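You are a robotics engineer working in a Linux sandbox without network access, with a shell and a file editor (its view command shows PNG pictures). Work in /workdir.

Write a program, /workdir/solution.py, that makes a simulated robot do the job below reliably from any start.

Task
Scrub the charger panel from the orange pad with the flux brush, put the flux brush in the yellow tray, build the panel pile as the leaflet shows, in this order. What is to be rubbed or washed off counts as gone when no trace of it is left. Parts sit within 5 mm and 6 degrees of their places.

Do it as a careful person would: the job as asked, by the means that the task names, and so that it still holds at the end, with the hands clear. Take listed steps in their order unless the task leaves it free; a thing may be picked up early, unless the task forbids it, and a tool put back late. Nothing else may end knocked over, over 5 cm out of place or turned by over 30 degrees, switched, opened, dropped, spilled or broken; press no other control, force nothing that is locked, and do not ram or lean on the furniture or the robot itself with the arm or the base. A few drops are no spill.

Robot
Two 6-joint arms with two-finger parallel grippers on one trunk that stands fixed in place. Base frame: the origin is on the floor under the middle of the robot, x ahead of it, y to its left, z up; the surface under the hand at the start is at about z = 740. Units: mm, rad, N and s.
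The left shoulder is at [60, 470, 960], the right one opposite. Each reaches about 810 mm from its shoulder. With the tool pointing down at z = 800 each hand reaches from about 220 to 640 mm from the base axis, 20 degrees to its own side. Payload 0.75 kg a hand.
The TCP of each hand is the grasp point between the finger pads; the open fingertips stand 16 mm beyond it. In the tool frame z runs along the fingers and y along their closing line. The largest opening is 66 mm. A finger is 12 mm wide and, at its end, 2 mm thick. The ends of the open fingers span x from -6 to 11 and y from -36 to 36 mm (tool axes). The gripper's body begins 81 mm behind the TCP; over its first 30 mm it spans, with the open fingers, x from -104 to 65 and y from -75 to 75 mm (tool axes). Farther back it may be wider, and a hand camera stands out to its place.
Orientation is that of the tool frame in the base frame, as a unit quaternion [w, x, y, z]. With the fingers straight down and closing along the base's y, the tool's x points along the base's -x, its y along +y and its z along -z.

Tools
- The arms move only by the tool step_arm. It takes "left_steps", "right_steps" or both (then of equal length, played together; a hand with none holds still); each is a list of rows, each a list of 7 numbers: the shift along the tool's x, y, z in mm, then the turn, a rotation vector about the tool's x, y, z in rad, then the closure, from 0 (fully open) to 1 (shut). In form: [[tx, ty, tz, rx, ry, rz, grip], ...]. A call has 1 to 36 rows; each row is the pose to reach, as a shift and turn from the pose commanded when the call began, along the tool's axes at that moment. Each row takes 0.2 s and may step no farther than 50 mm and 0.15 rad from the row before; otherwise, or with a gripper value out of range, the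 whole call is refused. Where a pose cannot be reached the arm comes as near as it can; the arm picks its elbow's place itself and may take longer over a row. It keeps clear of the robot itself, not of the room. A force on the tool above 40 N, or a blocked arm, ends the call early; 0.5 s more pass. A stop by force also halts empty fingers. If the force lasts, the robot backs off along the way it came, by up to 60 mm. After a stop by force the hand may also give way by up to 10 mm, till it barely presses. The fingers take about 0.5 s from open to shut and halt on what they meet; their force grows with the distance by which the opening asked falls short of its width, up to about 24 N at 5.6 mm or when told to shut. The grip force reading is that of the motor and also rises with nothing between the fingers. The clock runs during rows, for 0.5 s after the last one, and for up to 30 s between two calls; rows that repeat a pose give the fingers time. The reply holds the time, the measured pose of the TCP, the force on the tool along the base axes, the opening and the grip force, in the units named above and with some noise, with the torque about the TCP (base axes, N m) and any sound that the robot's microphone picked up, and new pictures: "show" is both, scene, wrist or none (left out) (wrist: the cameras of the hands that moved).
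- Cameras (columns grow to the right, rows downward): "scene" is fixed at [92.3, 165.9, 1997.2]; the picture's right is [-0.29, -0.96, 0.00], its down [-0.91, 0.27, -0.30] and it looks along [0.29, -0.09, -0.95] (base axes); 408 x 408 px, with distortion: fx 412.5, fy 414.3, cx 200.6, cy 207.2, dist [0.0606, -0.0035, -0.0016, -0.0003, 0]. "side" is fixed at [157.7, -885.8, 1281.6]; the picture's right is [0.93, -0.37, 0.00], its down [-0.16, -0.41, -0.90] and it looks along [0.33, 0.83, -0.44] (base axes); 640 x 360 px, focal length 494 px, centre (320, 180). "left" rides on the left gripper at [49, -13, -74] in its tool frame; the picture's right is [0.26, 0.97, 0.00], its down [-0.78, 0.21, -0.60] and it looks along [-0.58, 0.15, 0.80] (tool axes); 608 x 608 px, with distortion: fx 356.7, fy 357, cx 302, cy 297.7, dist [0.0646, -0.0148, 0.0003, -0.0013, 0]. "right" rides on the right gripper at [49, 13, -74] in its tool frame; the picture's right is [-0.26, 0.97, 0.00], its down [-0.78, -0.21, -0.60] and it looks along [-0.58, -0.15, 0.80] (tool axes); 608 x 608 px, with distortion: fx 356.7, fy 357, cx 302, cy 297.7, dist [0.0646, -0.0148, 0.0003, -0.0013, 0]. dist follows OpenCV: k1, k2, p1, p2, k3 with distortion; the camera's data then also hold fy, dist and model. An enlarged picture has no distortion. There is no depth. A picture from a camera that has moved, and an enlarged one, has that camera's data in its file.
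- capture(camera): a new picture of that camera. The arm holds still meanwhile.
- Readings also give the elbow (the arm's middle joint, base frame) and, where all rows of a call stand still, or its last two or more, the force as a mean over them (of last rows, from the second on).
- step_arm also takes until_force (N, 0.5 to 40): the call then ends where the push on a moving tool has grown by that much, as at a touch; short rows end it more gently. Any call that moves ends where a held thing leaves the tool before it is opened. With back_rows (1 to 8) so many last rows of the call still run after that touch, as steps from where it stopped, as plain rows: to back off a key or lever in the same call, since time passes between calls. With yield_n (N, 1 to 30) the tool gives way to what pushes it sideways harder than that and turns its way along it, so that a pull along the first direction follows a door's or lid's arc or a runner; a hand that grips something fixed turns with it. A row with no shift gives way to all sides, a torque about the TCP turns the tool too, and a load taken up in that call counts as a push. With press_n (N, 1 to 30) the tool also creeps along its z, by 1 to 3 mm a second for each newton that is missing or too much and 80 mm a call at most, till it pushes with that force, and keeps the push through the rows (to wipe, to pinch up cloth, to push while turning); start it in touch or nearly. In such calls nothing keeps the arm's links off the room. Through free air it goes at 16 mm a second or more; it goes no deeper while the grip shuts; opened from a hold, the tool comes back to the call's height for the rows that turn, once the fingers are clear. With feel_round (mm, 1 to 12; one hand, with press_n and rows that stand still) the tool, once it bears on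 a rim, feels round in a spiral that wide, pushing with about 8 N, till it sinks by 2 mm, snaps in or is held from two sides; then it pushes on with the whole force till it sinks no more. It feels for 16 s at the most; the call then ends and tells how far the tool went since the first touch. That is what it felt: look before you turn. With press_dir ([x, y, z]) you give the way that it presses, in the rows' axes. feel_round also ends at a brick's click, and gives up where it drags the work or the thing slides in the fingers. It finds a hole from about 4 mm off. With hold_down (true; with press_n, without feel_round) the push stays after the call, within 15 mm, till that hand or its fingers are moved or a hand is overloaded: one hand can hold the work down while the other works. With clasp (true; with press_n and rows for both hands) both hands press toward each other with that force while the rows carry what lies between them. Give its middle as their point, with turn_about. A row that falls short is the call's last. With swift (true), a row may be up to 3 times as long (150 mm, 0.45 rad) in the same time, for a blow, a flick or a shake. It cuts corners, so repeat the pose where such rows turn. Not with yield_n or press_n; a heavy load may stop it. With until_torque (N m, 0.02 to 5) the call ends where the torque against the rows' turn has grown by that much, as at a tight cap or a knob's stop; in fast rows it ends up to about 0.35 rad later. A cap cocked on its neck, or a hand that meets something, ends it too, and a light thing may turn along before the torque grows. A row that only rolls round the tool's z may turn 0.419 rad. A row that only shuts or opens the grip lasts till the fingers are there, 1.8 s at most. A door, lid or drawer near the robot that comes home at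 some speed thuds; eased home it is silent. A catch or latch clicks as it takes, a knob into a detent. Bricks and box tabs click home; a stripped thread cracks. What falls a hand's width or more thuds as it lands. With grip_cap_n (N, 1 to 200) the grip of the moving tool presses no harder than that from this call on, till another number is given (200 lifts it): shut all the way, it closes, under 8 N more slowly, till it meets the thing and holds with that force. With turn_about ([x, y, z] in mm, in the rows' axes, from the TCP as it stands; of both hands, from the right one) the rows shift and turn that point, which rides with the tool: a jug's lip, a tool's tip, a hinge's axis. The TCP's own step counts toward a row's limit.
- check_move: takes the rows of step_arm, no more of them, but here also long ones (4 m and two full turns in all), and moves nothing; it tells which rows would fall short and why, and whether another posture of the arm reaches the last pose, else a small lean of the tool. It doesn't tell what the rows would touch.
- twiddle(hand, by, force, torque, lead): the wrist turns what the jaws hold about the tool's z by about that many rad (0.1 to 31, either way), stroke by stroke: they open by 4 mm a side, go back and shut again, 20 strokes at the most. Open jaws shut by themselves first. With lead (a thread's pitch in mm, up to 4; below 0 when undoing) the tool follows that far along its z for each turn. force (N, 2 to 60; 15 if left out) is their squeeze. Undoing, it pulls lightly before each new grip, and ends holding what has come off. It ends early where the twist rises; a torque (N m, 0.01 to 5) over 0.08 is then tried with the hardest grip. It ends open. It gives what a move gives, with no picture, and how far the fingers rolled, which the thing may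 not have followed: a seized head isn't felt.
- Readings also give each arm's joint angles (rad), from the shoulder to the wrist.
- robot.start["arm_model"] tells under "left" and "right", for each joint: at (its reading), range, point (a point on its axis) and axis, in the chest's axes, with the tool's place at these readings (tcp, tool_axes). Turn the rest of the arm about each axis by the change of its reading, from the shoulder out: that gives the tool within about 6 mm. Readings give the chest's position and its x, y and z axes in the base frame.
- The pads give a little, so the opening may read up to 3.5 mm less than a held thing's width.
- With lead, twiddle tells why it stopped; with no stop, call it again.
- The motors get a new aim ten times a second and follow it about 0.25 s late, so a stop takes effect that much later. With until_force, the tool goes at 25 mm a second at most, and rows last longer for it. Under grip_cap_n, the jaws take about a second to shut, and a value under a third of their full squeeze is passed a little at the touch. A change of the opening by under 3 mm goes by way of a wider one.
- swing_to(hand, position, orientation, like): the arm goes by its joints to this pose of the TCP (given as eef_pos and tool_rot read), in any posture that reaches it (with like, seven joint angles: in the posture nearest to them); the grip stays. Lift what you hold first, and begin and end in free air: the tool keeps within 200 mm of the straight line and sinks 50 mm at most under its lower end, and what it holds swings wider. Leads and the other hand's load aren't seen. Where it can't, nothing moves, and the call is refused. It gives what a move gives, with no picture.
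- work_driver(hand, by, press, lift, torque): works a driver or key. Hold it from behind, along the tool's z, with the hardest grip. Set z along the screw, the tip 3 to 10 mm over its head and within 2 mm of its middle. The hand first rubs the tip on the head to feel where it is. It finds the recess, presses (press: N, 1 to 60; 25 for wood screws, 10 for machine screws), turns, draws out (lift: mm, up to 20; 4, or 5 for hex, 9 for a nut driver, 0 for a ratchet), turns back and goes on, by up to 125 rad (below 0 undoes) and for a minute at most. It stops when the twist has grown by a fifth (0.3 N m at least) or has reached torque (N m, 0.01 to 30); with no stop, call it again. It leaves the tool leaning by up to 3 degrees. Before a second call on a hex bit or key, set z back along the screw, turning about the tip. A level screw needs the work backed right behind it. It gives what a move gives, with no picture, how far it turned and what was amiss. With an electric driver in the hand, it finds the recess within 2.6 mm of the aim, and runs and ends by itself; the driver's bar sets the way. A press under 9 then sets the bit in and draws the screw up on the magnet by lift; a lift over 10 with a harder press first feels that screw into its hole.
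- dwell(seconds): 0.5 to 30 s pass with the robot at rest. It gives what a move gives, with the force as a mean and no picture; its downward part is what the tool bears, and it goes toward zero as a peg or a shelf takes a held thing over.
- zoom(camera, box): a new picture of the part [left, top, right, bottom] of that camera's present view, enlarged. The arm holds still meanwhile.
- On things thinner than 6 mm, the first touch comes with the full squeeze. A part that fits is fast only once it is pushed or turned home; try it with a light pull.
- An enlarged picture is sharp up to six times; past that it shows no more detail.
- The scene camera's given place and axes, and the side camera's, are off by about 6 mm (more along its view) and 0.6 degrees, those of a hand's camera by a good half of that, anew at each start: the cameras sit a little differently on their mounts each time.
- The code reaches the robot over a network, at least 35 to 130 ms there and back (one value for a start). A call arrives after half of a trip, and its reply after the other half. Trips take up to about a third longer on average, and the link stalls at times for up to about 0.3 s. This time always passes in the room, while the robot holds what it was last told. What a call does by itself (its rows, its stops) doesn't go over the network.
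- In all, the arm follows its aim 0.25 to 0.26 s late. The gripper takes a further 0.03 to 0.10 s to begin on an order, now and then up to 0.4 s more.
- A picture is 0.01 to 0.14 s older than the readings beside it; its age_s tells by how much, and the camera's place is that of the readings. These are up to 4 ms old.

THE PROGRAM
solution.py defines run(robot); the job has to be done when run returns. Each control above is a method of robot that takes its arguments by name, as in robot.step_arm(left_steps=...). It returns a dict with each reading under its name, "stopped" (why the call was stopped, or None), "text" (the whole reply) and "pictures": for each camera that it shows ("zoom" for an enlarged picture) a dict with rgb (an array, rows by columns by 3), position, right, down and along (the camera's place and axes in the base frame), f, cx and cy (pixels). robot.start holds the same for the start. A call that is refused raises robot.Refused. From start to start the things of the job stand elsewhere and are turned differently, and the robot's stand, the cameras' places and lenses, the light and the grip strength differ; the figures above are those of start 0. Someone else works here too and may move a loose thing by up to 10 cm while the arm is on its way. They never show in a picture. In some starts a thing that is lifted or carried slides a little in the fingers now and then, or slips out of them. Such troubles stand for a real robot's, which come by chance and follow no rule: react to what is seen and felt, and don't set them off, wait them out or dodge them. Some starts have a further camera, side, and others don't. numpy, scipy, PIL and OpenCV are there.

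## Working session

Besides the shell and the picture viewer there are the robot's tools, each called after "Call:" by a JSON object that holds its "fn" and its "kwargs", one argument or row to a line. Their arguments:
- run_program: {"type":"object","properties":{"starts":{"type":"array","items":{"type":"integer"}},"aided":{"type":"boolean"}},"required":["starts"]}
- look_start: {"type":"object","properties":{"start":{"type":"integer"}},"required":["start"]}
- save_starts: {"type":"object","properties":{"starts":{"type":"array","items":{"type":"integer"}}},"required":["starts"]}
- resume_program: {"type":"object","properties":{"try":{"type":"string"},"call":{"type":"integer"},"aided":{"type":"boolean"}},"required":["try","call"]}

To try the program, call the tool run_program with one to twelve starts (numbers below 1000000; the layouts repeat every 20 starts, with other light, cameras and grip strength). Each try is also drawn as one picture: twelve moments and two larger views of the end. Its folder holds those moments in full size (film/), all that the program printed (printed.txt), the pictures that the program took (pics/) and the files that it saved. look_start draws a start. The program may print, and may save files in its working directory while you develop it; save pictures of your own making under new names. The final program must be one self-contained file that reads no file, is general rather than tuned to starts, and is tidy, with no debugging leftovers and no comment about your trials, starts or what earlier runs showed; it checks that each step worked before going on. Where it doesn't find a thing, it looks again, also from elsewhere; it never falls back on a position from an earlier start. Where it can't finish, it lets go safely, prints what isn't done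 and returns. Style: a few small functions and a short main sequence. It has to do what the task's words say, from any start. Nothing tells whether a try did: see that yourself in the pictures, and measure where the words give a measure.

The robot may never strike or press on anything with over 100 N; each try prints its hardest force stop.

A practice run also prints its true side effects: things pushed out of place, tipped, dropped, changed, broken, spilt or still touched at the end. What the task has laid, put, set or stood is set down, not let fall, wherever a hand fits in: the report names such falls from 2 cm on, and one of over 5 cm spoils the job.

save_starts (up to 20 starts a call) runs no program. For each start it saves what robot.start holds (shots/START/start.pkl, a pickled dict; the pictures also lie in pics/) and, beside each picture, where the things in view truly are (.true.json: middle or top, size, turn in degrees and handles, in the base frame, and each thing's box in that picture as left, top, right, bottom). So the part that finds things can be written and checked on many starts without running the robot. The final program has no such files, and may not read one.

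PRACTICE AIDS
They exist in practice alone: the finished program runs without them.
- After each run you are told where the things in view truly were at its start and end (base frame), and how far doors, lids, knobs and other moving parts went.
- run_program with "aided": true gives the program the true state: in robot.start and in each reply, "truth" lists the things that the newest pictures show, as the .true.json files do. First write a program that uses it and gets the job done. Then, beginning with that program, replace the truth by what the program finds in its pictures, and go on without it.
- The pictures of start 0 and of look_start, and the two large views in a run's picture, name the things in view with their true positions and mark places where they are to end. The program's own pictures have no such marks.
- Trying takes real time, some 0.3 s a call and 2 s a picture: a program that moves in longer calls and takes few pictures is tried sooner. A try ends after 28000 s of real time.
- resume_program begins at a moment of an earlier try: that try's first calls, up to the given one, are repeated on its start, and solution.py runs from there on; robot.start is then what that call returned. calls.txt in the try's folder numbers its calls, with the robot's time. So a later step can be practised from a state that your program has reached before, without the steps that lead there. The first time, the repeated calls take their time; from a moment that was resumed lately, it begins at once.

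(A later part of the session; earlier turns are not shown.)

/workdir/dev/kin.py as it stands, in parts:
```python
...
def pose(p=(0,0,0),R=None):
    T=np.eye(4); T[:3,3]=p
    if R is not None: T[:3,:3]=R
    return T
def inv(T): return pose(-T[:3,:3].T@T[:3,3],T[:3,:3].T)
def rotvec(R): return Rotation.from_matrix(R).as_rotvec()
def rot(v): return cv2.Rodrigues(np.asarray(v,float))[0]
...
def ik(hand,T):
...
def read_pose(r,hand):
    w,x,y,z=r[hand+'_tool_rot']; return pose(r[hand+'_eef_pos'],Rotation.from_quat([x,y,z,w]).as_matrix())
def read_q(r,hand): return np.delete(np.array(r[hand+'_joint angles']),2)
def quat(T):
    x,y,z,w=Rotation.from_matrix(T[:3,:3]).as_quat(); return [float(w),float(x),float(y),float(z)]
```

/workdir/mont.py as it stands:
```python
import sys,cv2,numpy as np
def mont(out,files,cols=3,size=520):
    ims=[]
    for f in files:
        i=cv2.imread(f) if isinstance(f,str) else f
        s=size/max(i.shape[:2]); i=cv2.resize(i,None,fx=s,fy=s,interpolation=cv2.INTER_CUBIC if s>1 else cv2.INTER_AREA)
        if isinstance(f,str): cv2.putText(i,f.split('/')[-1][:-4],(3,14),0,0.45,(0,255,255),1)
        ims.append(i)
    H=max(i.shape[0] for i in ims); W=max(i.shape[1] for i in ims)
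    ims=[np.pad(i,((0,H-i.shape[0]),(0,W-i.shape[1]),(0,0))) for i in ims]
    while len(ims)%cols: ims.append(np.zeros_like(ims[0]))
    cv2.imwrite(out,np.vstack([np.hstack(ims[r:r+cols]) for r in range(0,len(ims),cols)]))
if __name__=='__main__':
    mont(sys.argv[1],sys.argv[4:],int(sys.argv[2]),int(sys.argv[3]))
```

```bash
cd /workdir && cat > dev/util.py <<'E'
from kin import *
import pickle
np.set_printoptions(precision=2,suppress=True,linewidth=170)
def campose(p): return pose(p['position'],rot(rotvec(np.c_[p['right'],p['down'],p['along']])))
def Kof(p): return np.array([[p['f'],0,p['cx']],[0,p.get('fy',p['f']),p['cy']],[0,0,1.]]), np.array(p.get('dist',np.zeros(5)),float)
def project(p,X,C=None):
    C=campose(p) if C is None else C; K,d=Kof(p); X=np.asarray(X,float).reshape(-1,3)
    return cv2.projectPoints((X-C[:3,3])@C[:3,:3],np.zeros(3),np.zeros(3),K,d)[0][:,0]
def frame(p,z,y):
    z=np.array(z,float); z/=np.linalg.norm(z); y=np.array(y,float); y-=z*(y@z); y/=np.linalg.norm(y)
    return pose(p,np.c_[np.cross(y,z),y,z])
class Log:
    def __init__(s,robot): s.robot=robot; s.log=[('start',{},robot.start)]; s.last=robot.start; s.start=robot.start; s.Refused=robot.Refused
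    def __getattr__(s,n):
        def f(**k):
            r=getattr(s.robot,n)(**k); s.log.append((n,k,r))
            if 'left_eef_pos' in r: s.last=r
            return r
        return f
    def save(s): pickle.dump(s.log,open('log.pkl','wb'))
E
cat > solution.py <<'E'
import sys; sys.path.insert(0,'/workdir/dev')
from util import *
def run(robot):
    R=Log(robot); side=robot.start['pictures']['side']; C=campose(side)
    P=np.array([400,-250,1020.]); los=(P-C[:3,3]); los/=np.linalg.norm(los); dn=np.array([0,0,-1.]); dn-=los*(dn@los); dn/=np.linalg.norm(dn)
    def swing(h,T,like=None):
        k={} if like is None else dict(like=[float(v) for v in np.insert(like,2,0)])
        r=R.swing_to(hand=h,position=[float(v) for v in T[:3,3]],orientation=quat(T),**k); D=inv(T)@read_pose(r,h); print('swing',D[:3,3],rotvec(D[:3,:3])*57.3,r['time']); return r
    def zoom(cam,pic,X,w):
        u=project(pic,X)[0]; return R.zoom(camera=cam,box=[int(u[0]-w),int(u[1]-w*pic['rgb'].shape[0]/pic['rgb'].shape[1]),int(u[0]+w),int(u[1]+w*pic['rgb'].shape[0]/pic['rgb'].shape[1])])
    for g in (0,0.85):
        r=R.step_arm(right_steps=[[0,0,0,0,0,0,g]]); print(r['text'])
        for y in (los,np.cross(los,dn)):
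            T=frame(P+dn*80,dn,y); print(ik('right',T)); r=swing('right',T)
            zoom('side',side,P-dn*20,150)
    print(r['text'])
    R.step_arm(right_steps=[[0,0,0,0,0,0,0]])
    T=frame([470,-150,1000],[0.3,-0.8,0.1],[0,0,1]); print(ik('right',T)); swing('right',T); zoom('side',side,T[:3,3]-T[:3,2]*80,110)
    print(R.check_move(right_steps=[[0,0,10,0,0,0,0],[0,0,500,0,0,0,0]])['text'])
    T=frame([560,-110,950],[0.35,0.2,-1],[0,1,0]); print(ik('right',T)); swing('right',T)
    R.capture(camera='right')
    R.save()
E
```

```text
(no output)
```

Call:
{"fn": "run_program", "kwargs": {
  "starts": [0],
  "aided": true
}}

```text
start 0: the program crashed; ended at 12 s after 12 calls; force stops 0; side effects: none; picture: runs/004_start0/film.png
truly, at the start (base frame, mm): flux brush middle [371.0, -242.0, 747.0], turned 96.0 degrees; charger panel middle [389.0, 37.0, 754.0], turned 95.0 degrees; yellow tray top [585.0, -382.0, 744.0], turned -83.0 degrees; panel carrier middle [575.0, 34.0, 778.0], turned -89.0 degrees; charger panel middle [477.0, -185.0, 749.0], turned 85.0 degrees; charger panel middle [608.0, -192.0, 749.0], turned -86.0 degrees; separator sheet middle [588.0, 379.0, 838.0], turned -2.0 degrees; charger panel middle [375.0, 246.0, 749.0], turned 67.0 degrees; charger panel middle [509.0, 246.0, 749.0], turned -88.0 degrees; separator sheet middle [589.0, 419.0, 838.0], turned -2.0 degrees; charger panel middle [647.0, 261.0, 749.0], turned -106.0 degrees; cardboard cover middle [591.0, 462.0, 838.0], turned -2.0 degrees; orange pad middle [389.0, 37.0, 742.0], turned -87.0 degrees; yellow tray middle [585.0, -382.0, 750.0], turned -83.0 degrees
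truly, at the end (base frame, mm): flux brush middle [371.0, -242.0, 747.0], turned 96.0 degrees; charger panel middle [389.0, 37.0, 754.0], turned 95.0 degrees; yellow tray top [585.0, -382.0, 744.0], turned -83.0 degrees; panel carrier middle [575.0, 34.0, 778.0], turned -89.0 degrees; charger panel middle [477.0, -185.0, 749.0], turned 85.0 degrees; charger panel middle [608.0, -192.0, 749.0], turned -86.0 degrees; separator sheet middle [588.0, 379.0, 838.0], turned -2.0 degrees; charger panel middle [375.0, 246.0, 749.0], turned 67.0 degrees; charger panel middle [509.0, 246.0, 749.0], turned -88.0 degrees; separator sheet middle [589.0, 419.0, 838.0], turned -2.0 degrees; charger panel middle [647.0, 261.0, 749.0], turned -106.0 degrees; cardboard cover middle [591.0, 462.0, 838.0], turned -2.0 degrees; yellow tray middle [585.0, -382.0, 750.0], turned -83.0 degrees; orange pad middle [389.0, 37.0, 742.0], turned -87.0 degrees; white tray middle [498.0, -595.0, 752.0], turned -90.0 degrees
 [0.0, -0.2, 3.2]
right_mean force: [0.75, 0.84, 3.2]
right_wrist_torque: [-0.12, 0.18, -0.01]
right_grip_width: 9.6
right_grip_force: 0.1
right_joint angles: [0.632, 0.342, 0.0, 1.552, -0.194, 1.569, -0.545]
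right_elbow: [187.0, -378.9, 1222.9]
right joints allow a turn about the tool's z of: [3.491, -2.443]
chest position: [0.1, -0.1, 960.0]
chest axes: [[1.0, 0.0, 0.0], [0.0, 1.0, 0.0], [0.0, 0.0, 1.0]]
[array([ 0.63,  0.33,  1.55, -0.2 ,  1.57,  1.03]), array([ 0.63,  0.33,  1.55,  2.95, -1.57, -2.11])]
swing [0.77 0.39 3.84] [ 0.48  0.28 -0.51] 7.9
[array([ 0.63,  0.33,  1.55, -0.2 ,  1.57, -0.54]), array([ 0.63,  0.33,  1.55,  2.95, -1.57,  2.6 ])]
swing [-0.5   0.67  4.02] [-0.27  0.49 -0.01] 10.0
time: 10.0
left_eef_pos: [319.1, 722.6, 1065.2]
left_tool_rot: [-0.008, -0.002, 1.0, -0.004]
left_force: [1.1, 2.5, 2.0]
left_wrist_torque: [-0.13, 0.06, 0.0]
left_grip_width: 66.1
left_grip_force: 0.1
left_joint angles: [-0.77, 0.021, 0.0, 1.529, -0.005, 1.609, -0.768]
left_elbow: [106.8, 517.3, 1258.2]
right_eef_pos: [388.8, -277.5, 941.4]
right_tool_rot: [-0.155, -0.557, 0.809, -0.104]
right_force: [-2.6, -1.7, -0.5]
right_wrist_torque: [0.15, -0.13, 0.04]
right_grip_width: 9.6
right_grip_force: 0.0
right_joint angles: [0.632, 0.342, 0.0, 1.552, -0.195, 1.571, -0.543]
right_elbow: [185.6, -377.3, 1220.7]
chest position: [0.1, -0.1, 960.0]
chest axes: [[1.0, 0.0, 0.0], [0.0, 1.0, 0.0], [0.0, 0.0, 1.0]]
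[]
Traceback (most recent call last):
  File "solution.py", line 18, in run
    T=frame([470,-150,1000],[0.3,-0.8,0.1],[0,0,1]); print(ik('right',T)); swing('right',T); zoom('side',side,T[:3,3]-T[:3,2]*80,110)
                                                                           ~~~~~^^^^^^^^^^^
  File "solution.py", line 8, in swing
    r=R.swing_to(hand=h,position=[float(v) for v in T[:3,3]],orientation=quat(T),**k); D=inv(T)@read_pose(r,h); print('swing',D[:3,3],rotvec(D[:3,:3])*57.3,r['time']); return r
  File "/workdir/dev/util.py", line 16, in f
    r=getattr(s.robot,n)(**k); s.log.append((n,k,r))
Refused: it found no way there; nothing moved
```

```bash
cd /workdir && D=$(ls -d runs/* | tail -1); cat $D/printed.txt; ls $D/pics/*.png
```

```text
time: 1.4
left_eef_pos: [319.3, 722.8, 1065.4]
left_tool_rot: [-0.008, -0.002, 1.0, -0.004]
left_force: [2.8, 1.8, 2.2]
left_mean force: [2.7, 2.57, 2.34]
left_wrist_torque: [-0.2, 0.11, 0.0]
left_grip_width: 66.1
left_grip_force: 0.1
left_joint angles: [-0.771, 0.021, 0.0, 1.529, -0.003, 1.611, -0.768]
left_elbow: [106.8, 517.3, 1258.2]
right_eef_pos: [371.8, -189.2, 1001.4]
right_tool_rot: [-0.006, -0.002, 1.0, -0.006]
right_force: [-0.4, 0.7, 0.7]
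right_mean force: [0.41, 0.71, 0.51]
right_wrist_torque: [-0.05, 0.0, -0.05]
right_grip_width: 65.9
right_grip_force: 0.0
right_joint angles: [0.733, 0.227, 0.0, 1.47, 0.0, 1.463, 0.728]
right_elbow: [152.3, -385.6, 1238.9]
right joints allow a turn about the tool's z of: [2.269, -3.665]
chest position: [0.1, -0.1, 960.0]
chest axes: [[1.0, 0.0, 0.0], [0.0, 1.0, 0.0], [0.0, 0.0, 1.0]]
[array([ 0.63,  0.33,  1.55, -0.2 ,  1.57,  1.03]), array([ 0.63,  0.33,  1.55,  2.95, -1.57, -2.11])]
swing [0.02 2.22 1.53] [-0.36  0.24 -0.3 ] 2.4
[array([ 0.63,  0.33,  1.55, -0.2 ,  1.57, -0.54]), array([ 0.63,  0.33,  1.55,  2.95, -1.57,  2.6 ])]
swing [-0.65  0.59  3.42] [-0.35  0.32  0.3 ] 4.5
time: 5.9
left_eef_pos: [319.2, 722.7, 1065.3]
left_tool_rot: [-0.008, -0.002, 1.0, -0.004]
left_force: [1.6, 1.8, 1.4]
left_mean force: [2.3, 2.2, 1.51]
left_wrist_torque: [-0.18, 0.05, -0.01]
left_grip_width: 66.1
left_grip_force: 0.1
left_joint angles: [-0.77, 0.021, 0.0, 1.529, -0.005, 1.611, -0.768]
left_elbow: [106.8, 517.3, 1258.2]
right_eef_pos: [389.0, -277.1, 941.5]
right_tool_rot: [-0.154, -0.558, 0.809, -0.102]
right_force: [0.0, -0.2, 3.2]
right_mean force: [0.75, 0.84, 3.2]
right_wrist_torque: [-0.12, 0.18, -0.01]
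right_grip_width: 9.6
right_grip_force: 0.1
right_joint angles: [0.632, 0.342, 0.0, 1.552, -0.194, 1.569, -0.545]
right_elbow: [187.0, -378.9, 1222.9]
right joints allow a turn about the tool's z of: [3.491, -2.443]
chest position: [0.1, -0.1, 960.0]
chest axes: [[1.0, 0.0, 0.0], [0.0, 1.0, 0.0], [0.0, 0.0, 1.0]]
[array([ 0.63,  0.33,  1.55, -0.2 ,  1.57,  1.03]), array([ 0.63,  0.33,  1.55,  2.95, -1.57, -2.11])]
swing [0.77 0.39 3.84] [ 0.48  0.28 -0.51] 7.9
[array([ 0.63,  0.33,  1.55, -0.2 ,  1.57, -0.54]), array([ 0.63,  0.33,  1.55,  2.95, -1.57,  2.6 ])]
swing [-0.5   0.67  4.02] [-0.27  0.49 -0.01] 10.0
time: 10.0
left_eef_pos: [319.1, 722.6, 1065.2]
left_tool_rot: [-0.008, -0.002, 1.0, -0.004]
left_force: [1.1, 2.5, 2.0]
left_wrist_torque: [-0.13, 0.06, 0.0]
left_grip_width: 66.1
left_grip_force: 0.1
left_joint angles: [-0.77, 0.021, 0.0, 1.529, -0.005, 1.609, -0.768]
left_elbow: [106.8, 517.3, 1258.2]
right_eef_pos: [388.8, -277.5, 941.4]
right_tool_rot: [-0.155, -0.557, 0.809, -0.104]
right_force: [-2.6, -1.7, -0.5]
right_wrist_torque: [0.15, -0.13, 0.04]
right_grip_width: 9.6
right_grip_force: 0.0
right_joint angles: [0.632, 0.342, 0.0, 1.552, -0.195, 1.571, -0.543]
right_elbow: [185.6, -377.3, 1220.7]
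chest position: [0.1, -0.1, 960.0]
chest axes: [[1.0, 0.0, 0.0], [0.0, 1.0, 0.0], [0.0, 0.0, 1.0]]
[]
Traceback (most recent call last):
  File "solution.py", line 18, in run
    T=frame([470,-150,1000],[0.3,-0.8,0.1],[0,0,1]); print(ik('right',T)); swing('right',T); zoom('side',side,T[:3,3]-T[:3,2]*80,110)
                                                                           ~~~~~^^^^^^^^^^^
  File "solution.py", line 8, in swing
    r=R.swing_to(hand=h,position=[float(v) for v in T[:3,3]],orientation=quat(T),**k); D=inv(T)@read_pose(r,h); print('swing',D[:3,3],rotvec(D[:3,:3])*57.3,r['time']); return r
  File "/workdir/dev/util.py", line 16, in f
    r=getattr(s.robot,n)(**k); s.log.append((n,k,r))
Refused: it found no way there; nothing moved
runs/004_start0/pics/000_left.png
runs/004_start0/pics/000_right.png
runs/004_start0/pics/000_scene.png
runs/004_start0/pics/000_side.png
runs/004_start0/pics/003_zoom.png
runs/004_start0/pics/005_zoom.png
runs/004_start0/pics/009_zoom.png
runs/004_start0/pics/011_zoom.png
```

```bash
cd /workdir && python3 - <<'E'
import sys; sys.path.insert(0,'dev'); sys.path.insert(0,'.')
from util import *
import json
from mont import mont
D='runs/004_start0/pics/'
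side=json.load(open(D+'000_side.json')); C=campose(side)
P=np.array([400,-250,1020.]); los=(P-C[:3,3]); los/=np.linalg.norm(los); dn=np.array([0,0,-1.]); dn-=los*(dn@los); dn/=np.linalg.norm(dn)
ims=[]
for k,n in enumerate(['003','005','009','011']):
    p=json.load(open(D+n+'_zoom.json')); im=cv2.imread(D+n+'_zoom.png')
    T=frame(P+dn*83,dn,(los,np.cross(los,dn))[k%2])
    a=T[:3,k%2]
    u,v=np.meshgrid(np.arange(-130,130,1/3),np.arange(-190,30,1/3))
    X=T[:3,3]+u[...,None]*a+v[...,None]*T[:3,2]
    m=project(p,X).reshape(*u.shape,2).astype(np.float32)
    o=cv2.remap(im,m,None,cv2.INTER_CUBIC); o=(255*(o/255.)**0.55).astype(np.uint8)
    for t in range(-120,121,20):
        cv2.line(o,((t+130)*3,645),((t+130)*3,660),(0,255,255)); cv2.putText(o,str(t),((t+130)*3-12,640),0,0.4,(0,255,255))
        for w in range(-180,21,20): cv2.circle(o,((t+130)*3,(w+190)*3),1,(0,255,255),-1)
    for w in range(-180,21,20): cv2.putText(o,str(w),(0,(w+190)*3),0,0.4,(0,255,255))
    ims.append(o)
mont('pics/a.png',ims,2,780)
E
```

```text
(no output)
```

View /workdir/pics/a.png

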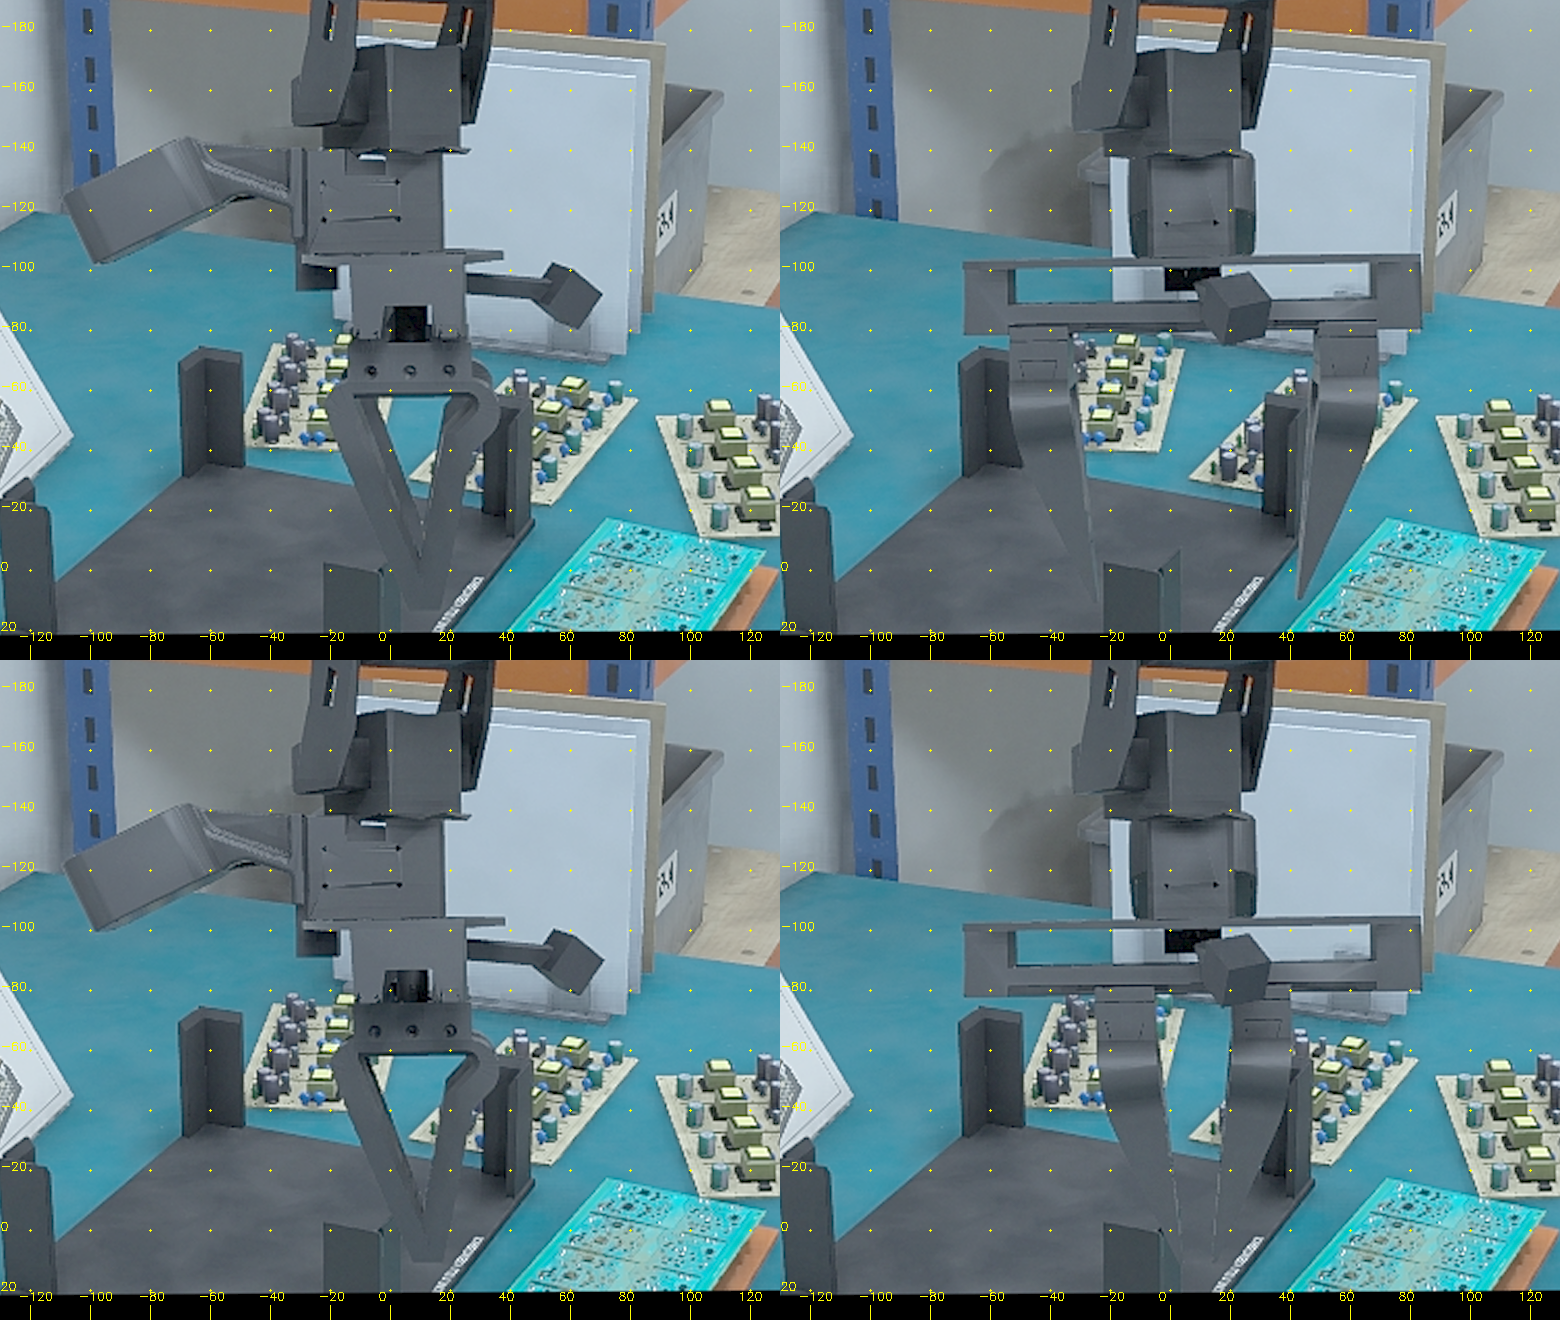

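```bash
cd /workdir && cat >> dev/util.py <<'E'
MOUNT={'left':pose([48.7,-12.9,-74],rot([-0.543,-0.4185,1.264])),'right':pose([48.7,12.7,-73.9],rot([-0.4475,-0.5815,1.7595]))}
def view_q(hand,eye,target,q0):
    best=None
    for a in np.arange(0,6.28,0.1):
        C=frame(eye,np.subtract(target,eye),[0.01,1,0.02])@pose(R=rz(a)); T=C@inv(MOUNT[hand])
        for q in ik(hand,T):
            c=np.abs(q-q0).sum()+3*(1+T[2,2])
            if q[2]>0.45 and (best is None or c<best[0]): best=(c,q)
    return None if best is None else best[1]
def swing(R,h,q):
    T=fk(h,q); return R.swing_to(hand=h,position=[float(v) for v in T[:3,3]],orientation=quat(T),like=[float(v) for v in np.insert(q,2,0)])
def zoom_at(R,cam,pic,X,w):
    u=project(pic,X)[0]; H,W=pic['rgb'].shape[:2]; h=w*H/W; u=np.clip(u,[w,h],[W-w,H-h])
    return R.zoom(camera=cam,box=[int(u[0]-w),int(u[1]-h),int(u[0]+w),int(u[1]+h)])
E
cat > solution.py <<'E'
import sys; sys.path.insert(0,'/workdir/dev')
from util import *
def run(robot):
    R=Log(robot)
    def view(h,eye,target,ws=(150,)):
        q=view_q(h,eye,target,read_q(R.last,h))
        if q is None: print('no view',eye); return
        swing(R,h,q); p=R.capture(camera=h)['pictures'][h]
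        for w in ws: zoom_at(R,h,p,target,w)
        print(len(R.log)-1,fk(h,q)[:3,3]); return p
    R.step_arm(right_steps=[[0,0,0,0,0,0,0]])
    view('right',[477,-185,940],[477,-185,745],(170,))
    view('right',[360,-185,900],[477,-185,745],(170,))
    view('right',[477,-320,900],[477,-185,745],(170,))
    view('right',[371,-242,960],[371,-242,745],(170,))
    view('right',[389,37,980],[389,37,760],(150,))
    view('right',[400,-60,1000],[575,34,760],(180,))
    sc=robot.start['pictures']['scene']
    view('right',[500,-80,1040],[800,-20,870],(180,))
    swing(R,'right',read_q(robot.start,'right'))
    view('left',[480,330,1130],[590,420,850],(200,))
    R.save()
E
```

```text
(no output)
```

Call:
{"fn": "run_program", "kwargs": {
  "starts": [0],
  "aided": true
}}

```text
start 0: the program ran to its end; ended at 19 s after 26 calls; force stops 1, the hardest at 40 N; side effects: none; picture: runs/005_start0/film.png
truly, at the start (base frame, mm): flux brush middle [371.0, -242.0, 747.0], turned 96.0 degrees; charger panel middle [389.0, 37.0, 754.0], turned 95.0 degrees; yellow tray top [585.0, -382.0, 744.0], turned -83.0 degrees; panel carrier middle [575.0, 34.0, 778.0], turned -89.0 degrees; charger panel middle [477.0, -185.0, 749.0], turned 85.0 degrees; charger panel middle [608.0, -192.0, 749.0], turned -86.0 degrees; separator sheet middle [588.0, 379.0, 838.0], turned -2.0 degrees; charger panel middle [375.0, 246.0, 749.0], turned 67.0 degrees; charger panel middle [509.0, 246.0, 749.0], turned -88.0 degrees; separator sheet middle [589.0, 419.0, 838.0], turned -2.0 degrees; charger panel middle [647.0, 261.0, 749.0], turned -106.0 degrees; cardboard cover middle [591.0, 462.0, 838.0], turned -2.0 degrees; orange pad middle [389.0, 37.0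, 742.0], turned -87.0 degrees; yellow tray middle [585.0, -382.0, 750.0], turned -83.0 degrees
truly, at the end (base frame, mm): flux brush middle [371.0, -242.0, 747.0], turned 96.0 degrees; charger panel middle [389.0, 37.0, 754.0], turned 95.0 degrees; yellow tray top [585.0, -382.0, 744.0], turned -83.0 degrees; panel carrier middle [575.0, 34.0, 778.0], turned -89.0 degrees; charger panel middle [477.0, -185.0, 749.0], turned 85.0 degrees; charger panel middle [608.0, -192.0, 749.0], turned -86.0 degrees; separator sheet middle [588.0, 379.0, 838.0], turned -2.0 degrees; charger panel middle [375.0, 246.0, 749.0], turned 67.0 degrees; charger panel middle [509.0, 246.0, 749.0], turned -88.0 degrees; separator sheet middle [589.0, 419.0, 838.0], turned -2.0 degrees; charger panel middle [647.0, 261.0, 749.0], turned -106.0 degrees; cardboard cover middle [591.0, 462.0, 838.0], turned -2.0 degrees; orange pad middle [389.0, 37.0, 742.0], turned -87.0 degrees; sheet holder middle [590.0, 422.0, 762.0], turned -92.0 degrees; yellow tray middle [585.0, -382.0, 750.0], turned -83.0 degrees
truly, parts that move: bottom second small parts cabinet drawer slides from 0 (shut) to 125 (open) mm: 0 at the start, 0 to 0 on the way, 0 at the end; bottom third small parts cabinet drawer slides from 0 (shut) to 125 (open) mm: 0 at the start, 0 to 0 on the way, 0 at the end
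4 [ 474.73 -182.18  850.66]
7 [ 410.93 -184.99  826.51]
10 [ 476.76 -264.05  830.26]
13 [ 371.07 -245.62  870.66]
16 [392.58  36.45 890.66]
19 [451.14 -36.48 930.53]
22 [574.71 -63.61 993.69]
26 [ 509.64  352.78 1048.66]
```

```bash
cd /workdir && D=$(ls -d runs/* | tail -1); python3 mont.py pics/a.png 3 608 $D/pics/*zoom.png
```

```text
(no output)
```

View /workdir/pics/a.png

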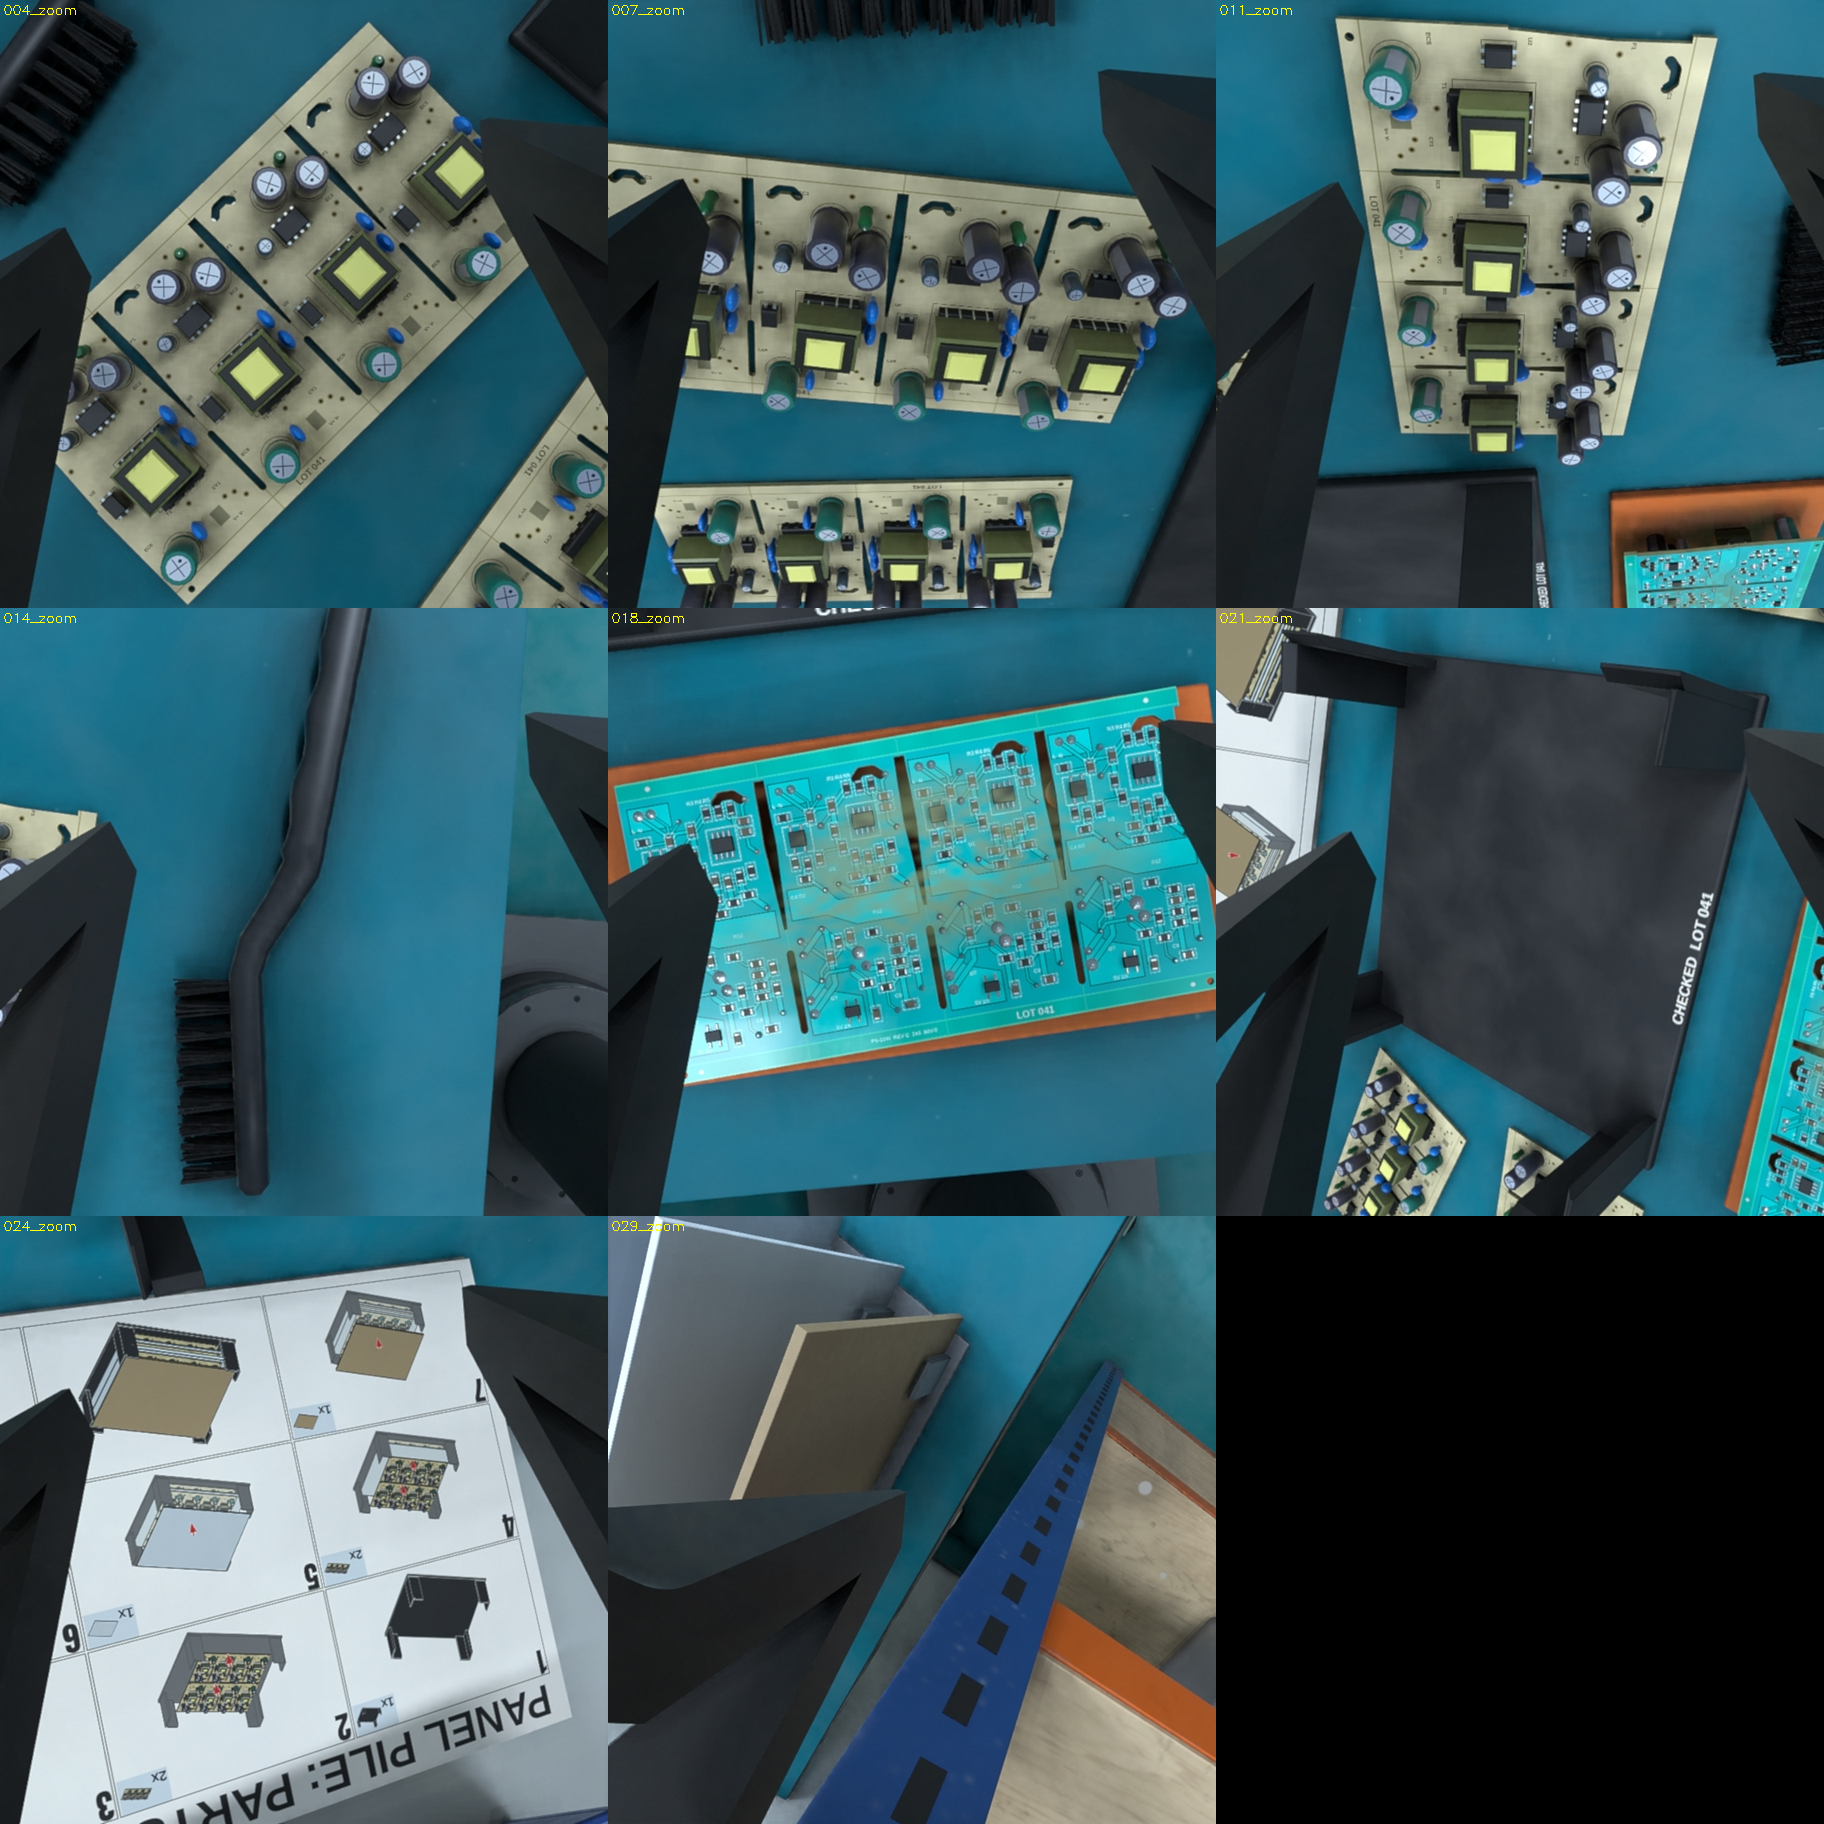

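```bash
cd /workdir && python3 - <<'E'
import sys; sys.path.insert(0,'dev'); sys.path.insert(0,'.')
from util import *
import json
from scipy.optimize import least_squares
D='runs/005_start0/pics/'
# hand-picked seeds (zoom pixels): name -> {board index: (u,v)}
V={'004':dict(T={0:(148,475),1:(254,371),2:(358,272),3:(460,172)},G={0:(178,567),1:(283,466),2:(383,364),3:(483,264)},A={1:(164,286),2:(268,183),3:(372,83)},B={0:(104,374),1:(208,273),2:(311,171),3:(413,71)},S={1:(165,344),2:(264,246),3:(363,149)},C={(-80,-43):(188,603),(80,43):(369,22)}),
'007':dict(T={1:(217,356),2:(355,367),3:(492,379)},G={1:(170,400),2:(301,410),3:(430,421)},A={1:(217,252),2:(377,267),3:(533,283)},B={1:(260,277),2:(414,291),3:(565,304)},S={1:(173,266),2:(322,280),3:(468,294)},C={(80,-43):(503,423)}),
'011':dict(T={0:(276,154),1:(275,277),2:(275,370),3:(274,441)},G={0:(170,91),1:(186,233),2:(199,335),3:(208,413)},A={0:(427,151),1:(404,276),2:(386,368),3:(373,441)},B={0:(396,193),1:(378,305),2:(365,391),3:(354,458)},S={0:(382,88),1:(366,226),2:(354,327),3:(345,404)},C={(-80,-43):(120,16),(-80,43):(501,38),(80,-43):(185,433),(80,43):(406,434)})}
obs=[];cams=[]
for k,(n,F) in enumerate(V.items()):
    p=json.load(open(D+n+'_zoom.json')); im=cv2.imread(D+n+'_zoom.png')[...,::-1].astype(float); cams.append(p)
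    for t,d in F.items():
        for i,u in d.items():
            if t=='T': m=(im[...,1]-im[...,2]>60)&(im[...,1]>150)
            elif t!='C': m=(im[...,2]>150)&(im[...,2]>im[...,0]+8)&(im[...,0]>110)
            if t!='C':
                m=cv2.morphologyEx(m.astype(np.uint8),cv2.MORPH_CLOSE,np.ones((3,3))); nn,lab,st,cen=cv2.connectedComponentsWithStats(m)
                j=np.argmin(np.linalg.norm(cen-u,axis=1)+1000*(st[:,4]<30)); 
                M=cv2.moments(cv2.convexHull(np.argwhere(lab==j)[:,::-1].astype(np.float32))); c=np.array([M['m10'],M['m01']])/M['m00']
                if np.linalg.norm(c-u)<4: u=c
                if n=='004' and i==1: print(t,np.sqrt(M['m00']),im[int(u[1])+3,int(u[0])+1])
            obs.append((k,t,i,np.array(u,float)))
P0=pose([477,-185,740],rz(np.radians(85)))
names='TGABS'
def res(x):
    r=[]
    for k,t,i,u in obs:
        X=np.array([*i,1.6]) if t=='C' else x[18+3*names.index(t):][:3]+[40*i-60,0,0]
        C=inv(P0)@campose(cams[k])@pose(x[6*k:6*k+3],rot(x[6*k+3:6*k+6]))
        r+=list(project(cams[k],X,C)[0]-u)
    return np.array(r)
x=np.r_[np.zeros(18),0,-8,17,-7,-30,14,0,25,17,10,22,17,-10,18,10]
s=least_squares(res,x,loss='soft_l1'); print(np.abs(s.fun).max(),s.fun.std()); print(s.x[18:].reshape(-1,3)); print(s.x[:18].reshape(3,6)*[1,1,1,57,57,57])
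from mont import mont
ims=[]
for k,n in enumerate(V):
    C=inv(P0)@campose(cams[k])@pose(s.x[6*k:6*k+3],rot(s.x[6*k+3:6*k+6])); print(C[:3,3])
    for z in ([1.6,16] if k==0 else []):
        u,v=np.meshgrid(np.arange(-45,45,1/8),np.arange(46,-46,-1/8)); X=np.stack([u,v,u*0+z],-1)
        o=cv2.remap(cv2.imread(D+n+'_zoom.png'),project(cams[k],X,C).reshape(*u.shape,2).astype(np.float32),None,cv2.INTER_CUBIC)
        for a in range(-40,41,5):
            cv2.putText(o,str(a),((a+45)*8-8,12),0,0.35,(0,0,255)); cv2.putText(o,str(a),(0,(46-a)*8+4),0,0.35,(0,0,255))
            for b in range(-45,46,5): cv2.circle(o,((a+45)*8,(46-b)*8),1,(0,0,255),-1)
        ims.append(o)
mont('pics/a.png',ims,2,736)
pickle.dump(s.x,open('dev/panelfit.pkl','wb'))
E
```

```text
T 35.888716889852724 [196. 212. 131.]
G 20.760539492026695 [ 91. 104. 124.]
A 21.071307505705477 [136. 155. 179.]
B 21.224985276791124 [159. 180. 201.]
S 9.72111104761179 [102. 118. 138.]
4.068187858415968 0.6815184048904368
[[  3.01  -7.87  16.38]
 [ -9.94 -31.16  14.55]
 [  2.03  26.93  17.08]
 [ 12.83  20.94  17.09]
 [ -9.98  16.03   9.65]]
[[-0.78  0.62 -2.08  0.7   2.48  1.45]
 [ 3.7  -2.   -1.9  -0.22  1.25  1.88]
 [ 2.38 -1.62  0.2  -1.72 -0.76  0.01]]
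[ -3.22   1.76 194.6 ]
[ -8.69 121.27 146.91]
[-137.71   -3.47  145.52]
```

View /workdir/pics/a.png

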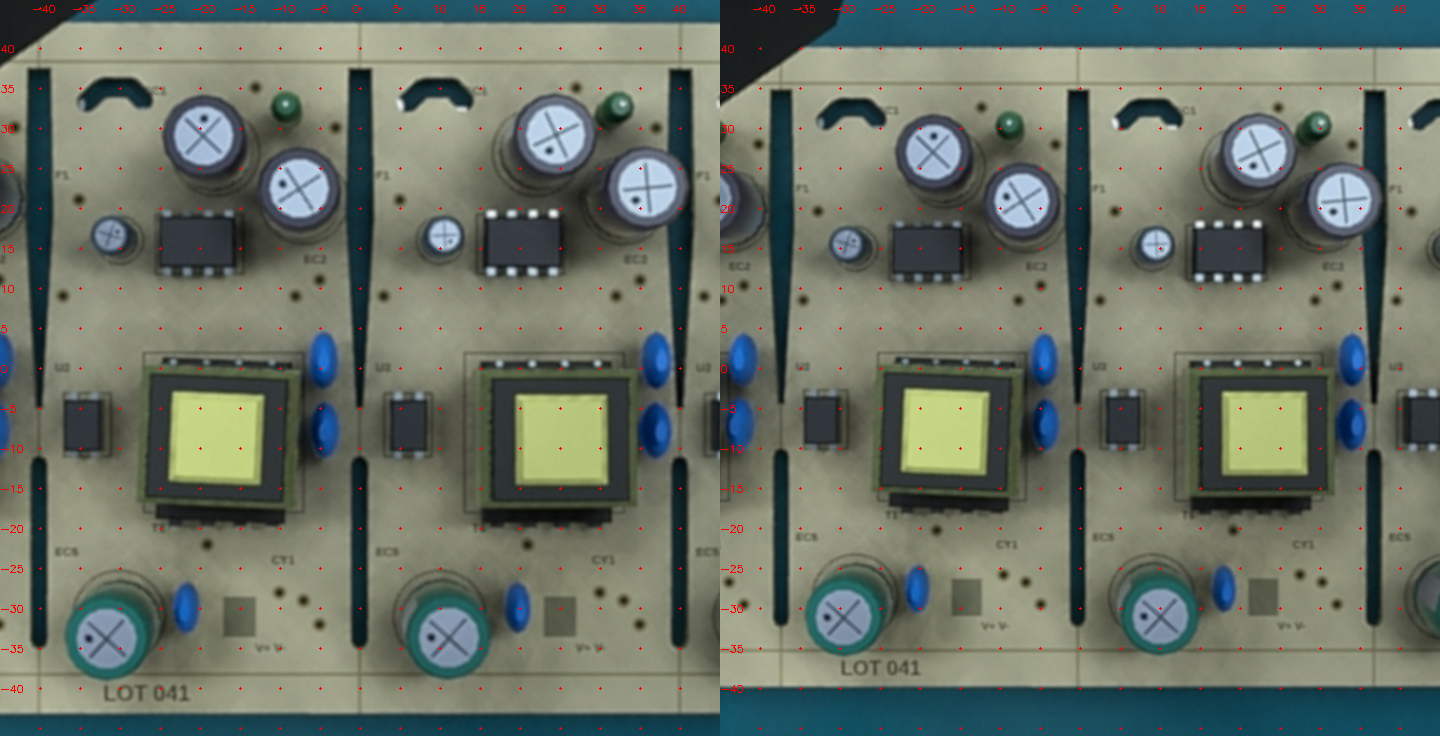

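```bash
cd /workdir && cat > solution.py <<'E'
import sys; sys.path.insert(0,'/workdir/dev')
from util import *
def run(robot):
    R=Log(robot); rng=np.random.default_rng(1)
    def view(h,eye,target):
        q=view_q(h,eye,target,read_q(R.last,h))
        if q is None: print('no view',eye); return
        swing(R,h,q); return R.capture(camera=h)['pictures'][h]
    p=view('right',[480,-80,1030],[790,-10,860])
    for X in [(a,b) for a in (200,300,400) for b in (215,305,395)]:
        R.zoom(camera='right',box=[X[0]-70,X[1]-70,X[0]+70,X[1]+70])
    for h,Ps in (('right',[(477,-185),(608,-192)]),('left',[(375,246),(509,246),(647,261)])):
        if h=='left':
            swing(R,'right',np.array([0.3,-0.3,2,0,1.4,0.3]))
            swing(R,'left',np.array([-0.77,-0.6,2.0,0,1.7,-0.77])); swing(R,'left',np.array([0.6,-0.6,2.0,0,1.7,0.6]))
        n=0
        while n<22:
            P=np.r_[Ps[rng.integers(len(Ps))],750]
            C=frame([0,0,0],[rng.uniform(-.6,.9),rng.uniform(-.7,.7),-1],[0.01,1,0])@pose(R=rz(rng.uniform(-3.14,3.14)))
            C[:3,3]=P-C[:3,2]*rng.uniform(210,290); T=C@inv(MOUNT[h]); qs=[q for q in ik(h,T) if q[4]>0.3 and q[2]>0.55]
            if not qs or T[2,3]<875 or T[2,2]>-0.55 or T[0,3]>600 or (h=='left' and T[1,3]>230) or np.abs(qs[0]-read_q(R.last,h))[3:].max()>2.2: continue
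            if min((T@[x,y,z,1])[2] for x,y,z in [(-115,0,-120),(65,0,-85),(0,75,-81),(0,-75,-81)])<(960 if h=='left' else 900): continue
            try: r=swing(R,h,qs[0])
            except robot.Refused as e: print(e); continue
            if r['stopped']: print(r['stopped'])
            R.capture(camera=h); n+=1
    R.save()
E
```

```text
(no output)
```

Call:
{"fn": "run_program", "kwargs": {
  "starts": [0],
  "aided": true
}}

```text
start 0: the program ran to its end; ended at 91 s after 102 calls; force stops 0; side effects: none; picture: runs/006_start0/film.png
truly, at the start (base frame, mm): flux brush middle [371.0, -242.0, 747.0], turned 96.0 degrees; charger panel middle [389.0, 37.0, 754.0], turned 95.0 degrees; yellow tray top [585.0, -382.0, 744.0], turned -83.0 degrees; panel carrier middle [575.0, 34.0, 778.0], turned -89.0 degrees; charger panel middle [477.0, -185.0, 749.0], turned 85.0 degrees; charger panel middle [608.0, -192.0, 749.0], turned -86.0 degrees; separator sheet middle [588.0, 379.0, 838.0], turned -2.0 degrees; charger panel middle [375.0, 246.0, 749.0], turned 67.0 degrees; charger panel middle [509.0, 246.0, 749.0], turned -88.0 degrees; separator sheet middle [589.0, 419.0, 838.0], turned -2.0 degrees; charger panel middle [647.0, 261.0, 749.0], turned -106.0 degrees; cardboard cover middle [591.0, 462.0, 838.0], turned -2.0 degrees; orange pad middle [389.0, 37.0, 742.0], turned -87.0 degrees; yellow tray middle [585.0, -382.0, 750.0], turned -83.0 degrees
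truly, at the end (base frame, mm): flux brush middle [371.0, -242.0, 747.0], turned 96.0 degrees; charger panel middle [389.0, 37.0, 754.0], turned 95.0 degrees; yellow tray top [585.0, -382.0, 744.0], turned -83.0 degrees; panel carrier middle [575.0, 34.0, 778.0], turned -89.0 degrees; charger panel middle [477.0, -185.0, 749.0], turned 85.0 degrees; charger panel middle [608.0, -192.0, 749.0], turned -86.0 degrees; separator sheet middle [588.0, 379.0, 838.0], turned -2.0 degrees; charger panel middle [375.0, 246.0, 749.0], turned 67.0 degrees; charger panel middle [509.0, 246.0, 749.0], turned -88.0 degrees; separator sheet middle [589.0, 419.0, 838.0], turned -2.0 degrees; charger panel middle [647.0, 261.0, 749.0], turned -106.0 degrees; cardboard cover middle [591.0, 462.0, 838.0], turned -2.0 degrees; orange pad middle [389.0, 37.0, 742.0], turned -87.0 degrees; sheet holder middle [590.0, 422.0, 762.0], turned -92.0 degrees; yellow tray middle [585.0, -382.0, 750.0], turned -83.0 degrees; white tray middle [498.0, -595.0, 752.0], turned -90.0 degrees
truly, parts that move: bottom second small parts cabinet drawer slides from 0 (shut) to 125 (open) mm: 0 at the start, 0 to 0 on the way, 0 at the end; bottom third small parts cabinet drawer slides from 0 (shut) to 125 (open) mm: 0 at the start, 0 to 0 on the way, 0 at the end
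```

```bash
cd /workdir; D=$(ls -d runs/* | tail -1); python3 mont.py pics/a.png 3 500 $D/pics/*zoom.png
```

```text
(no output)
```

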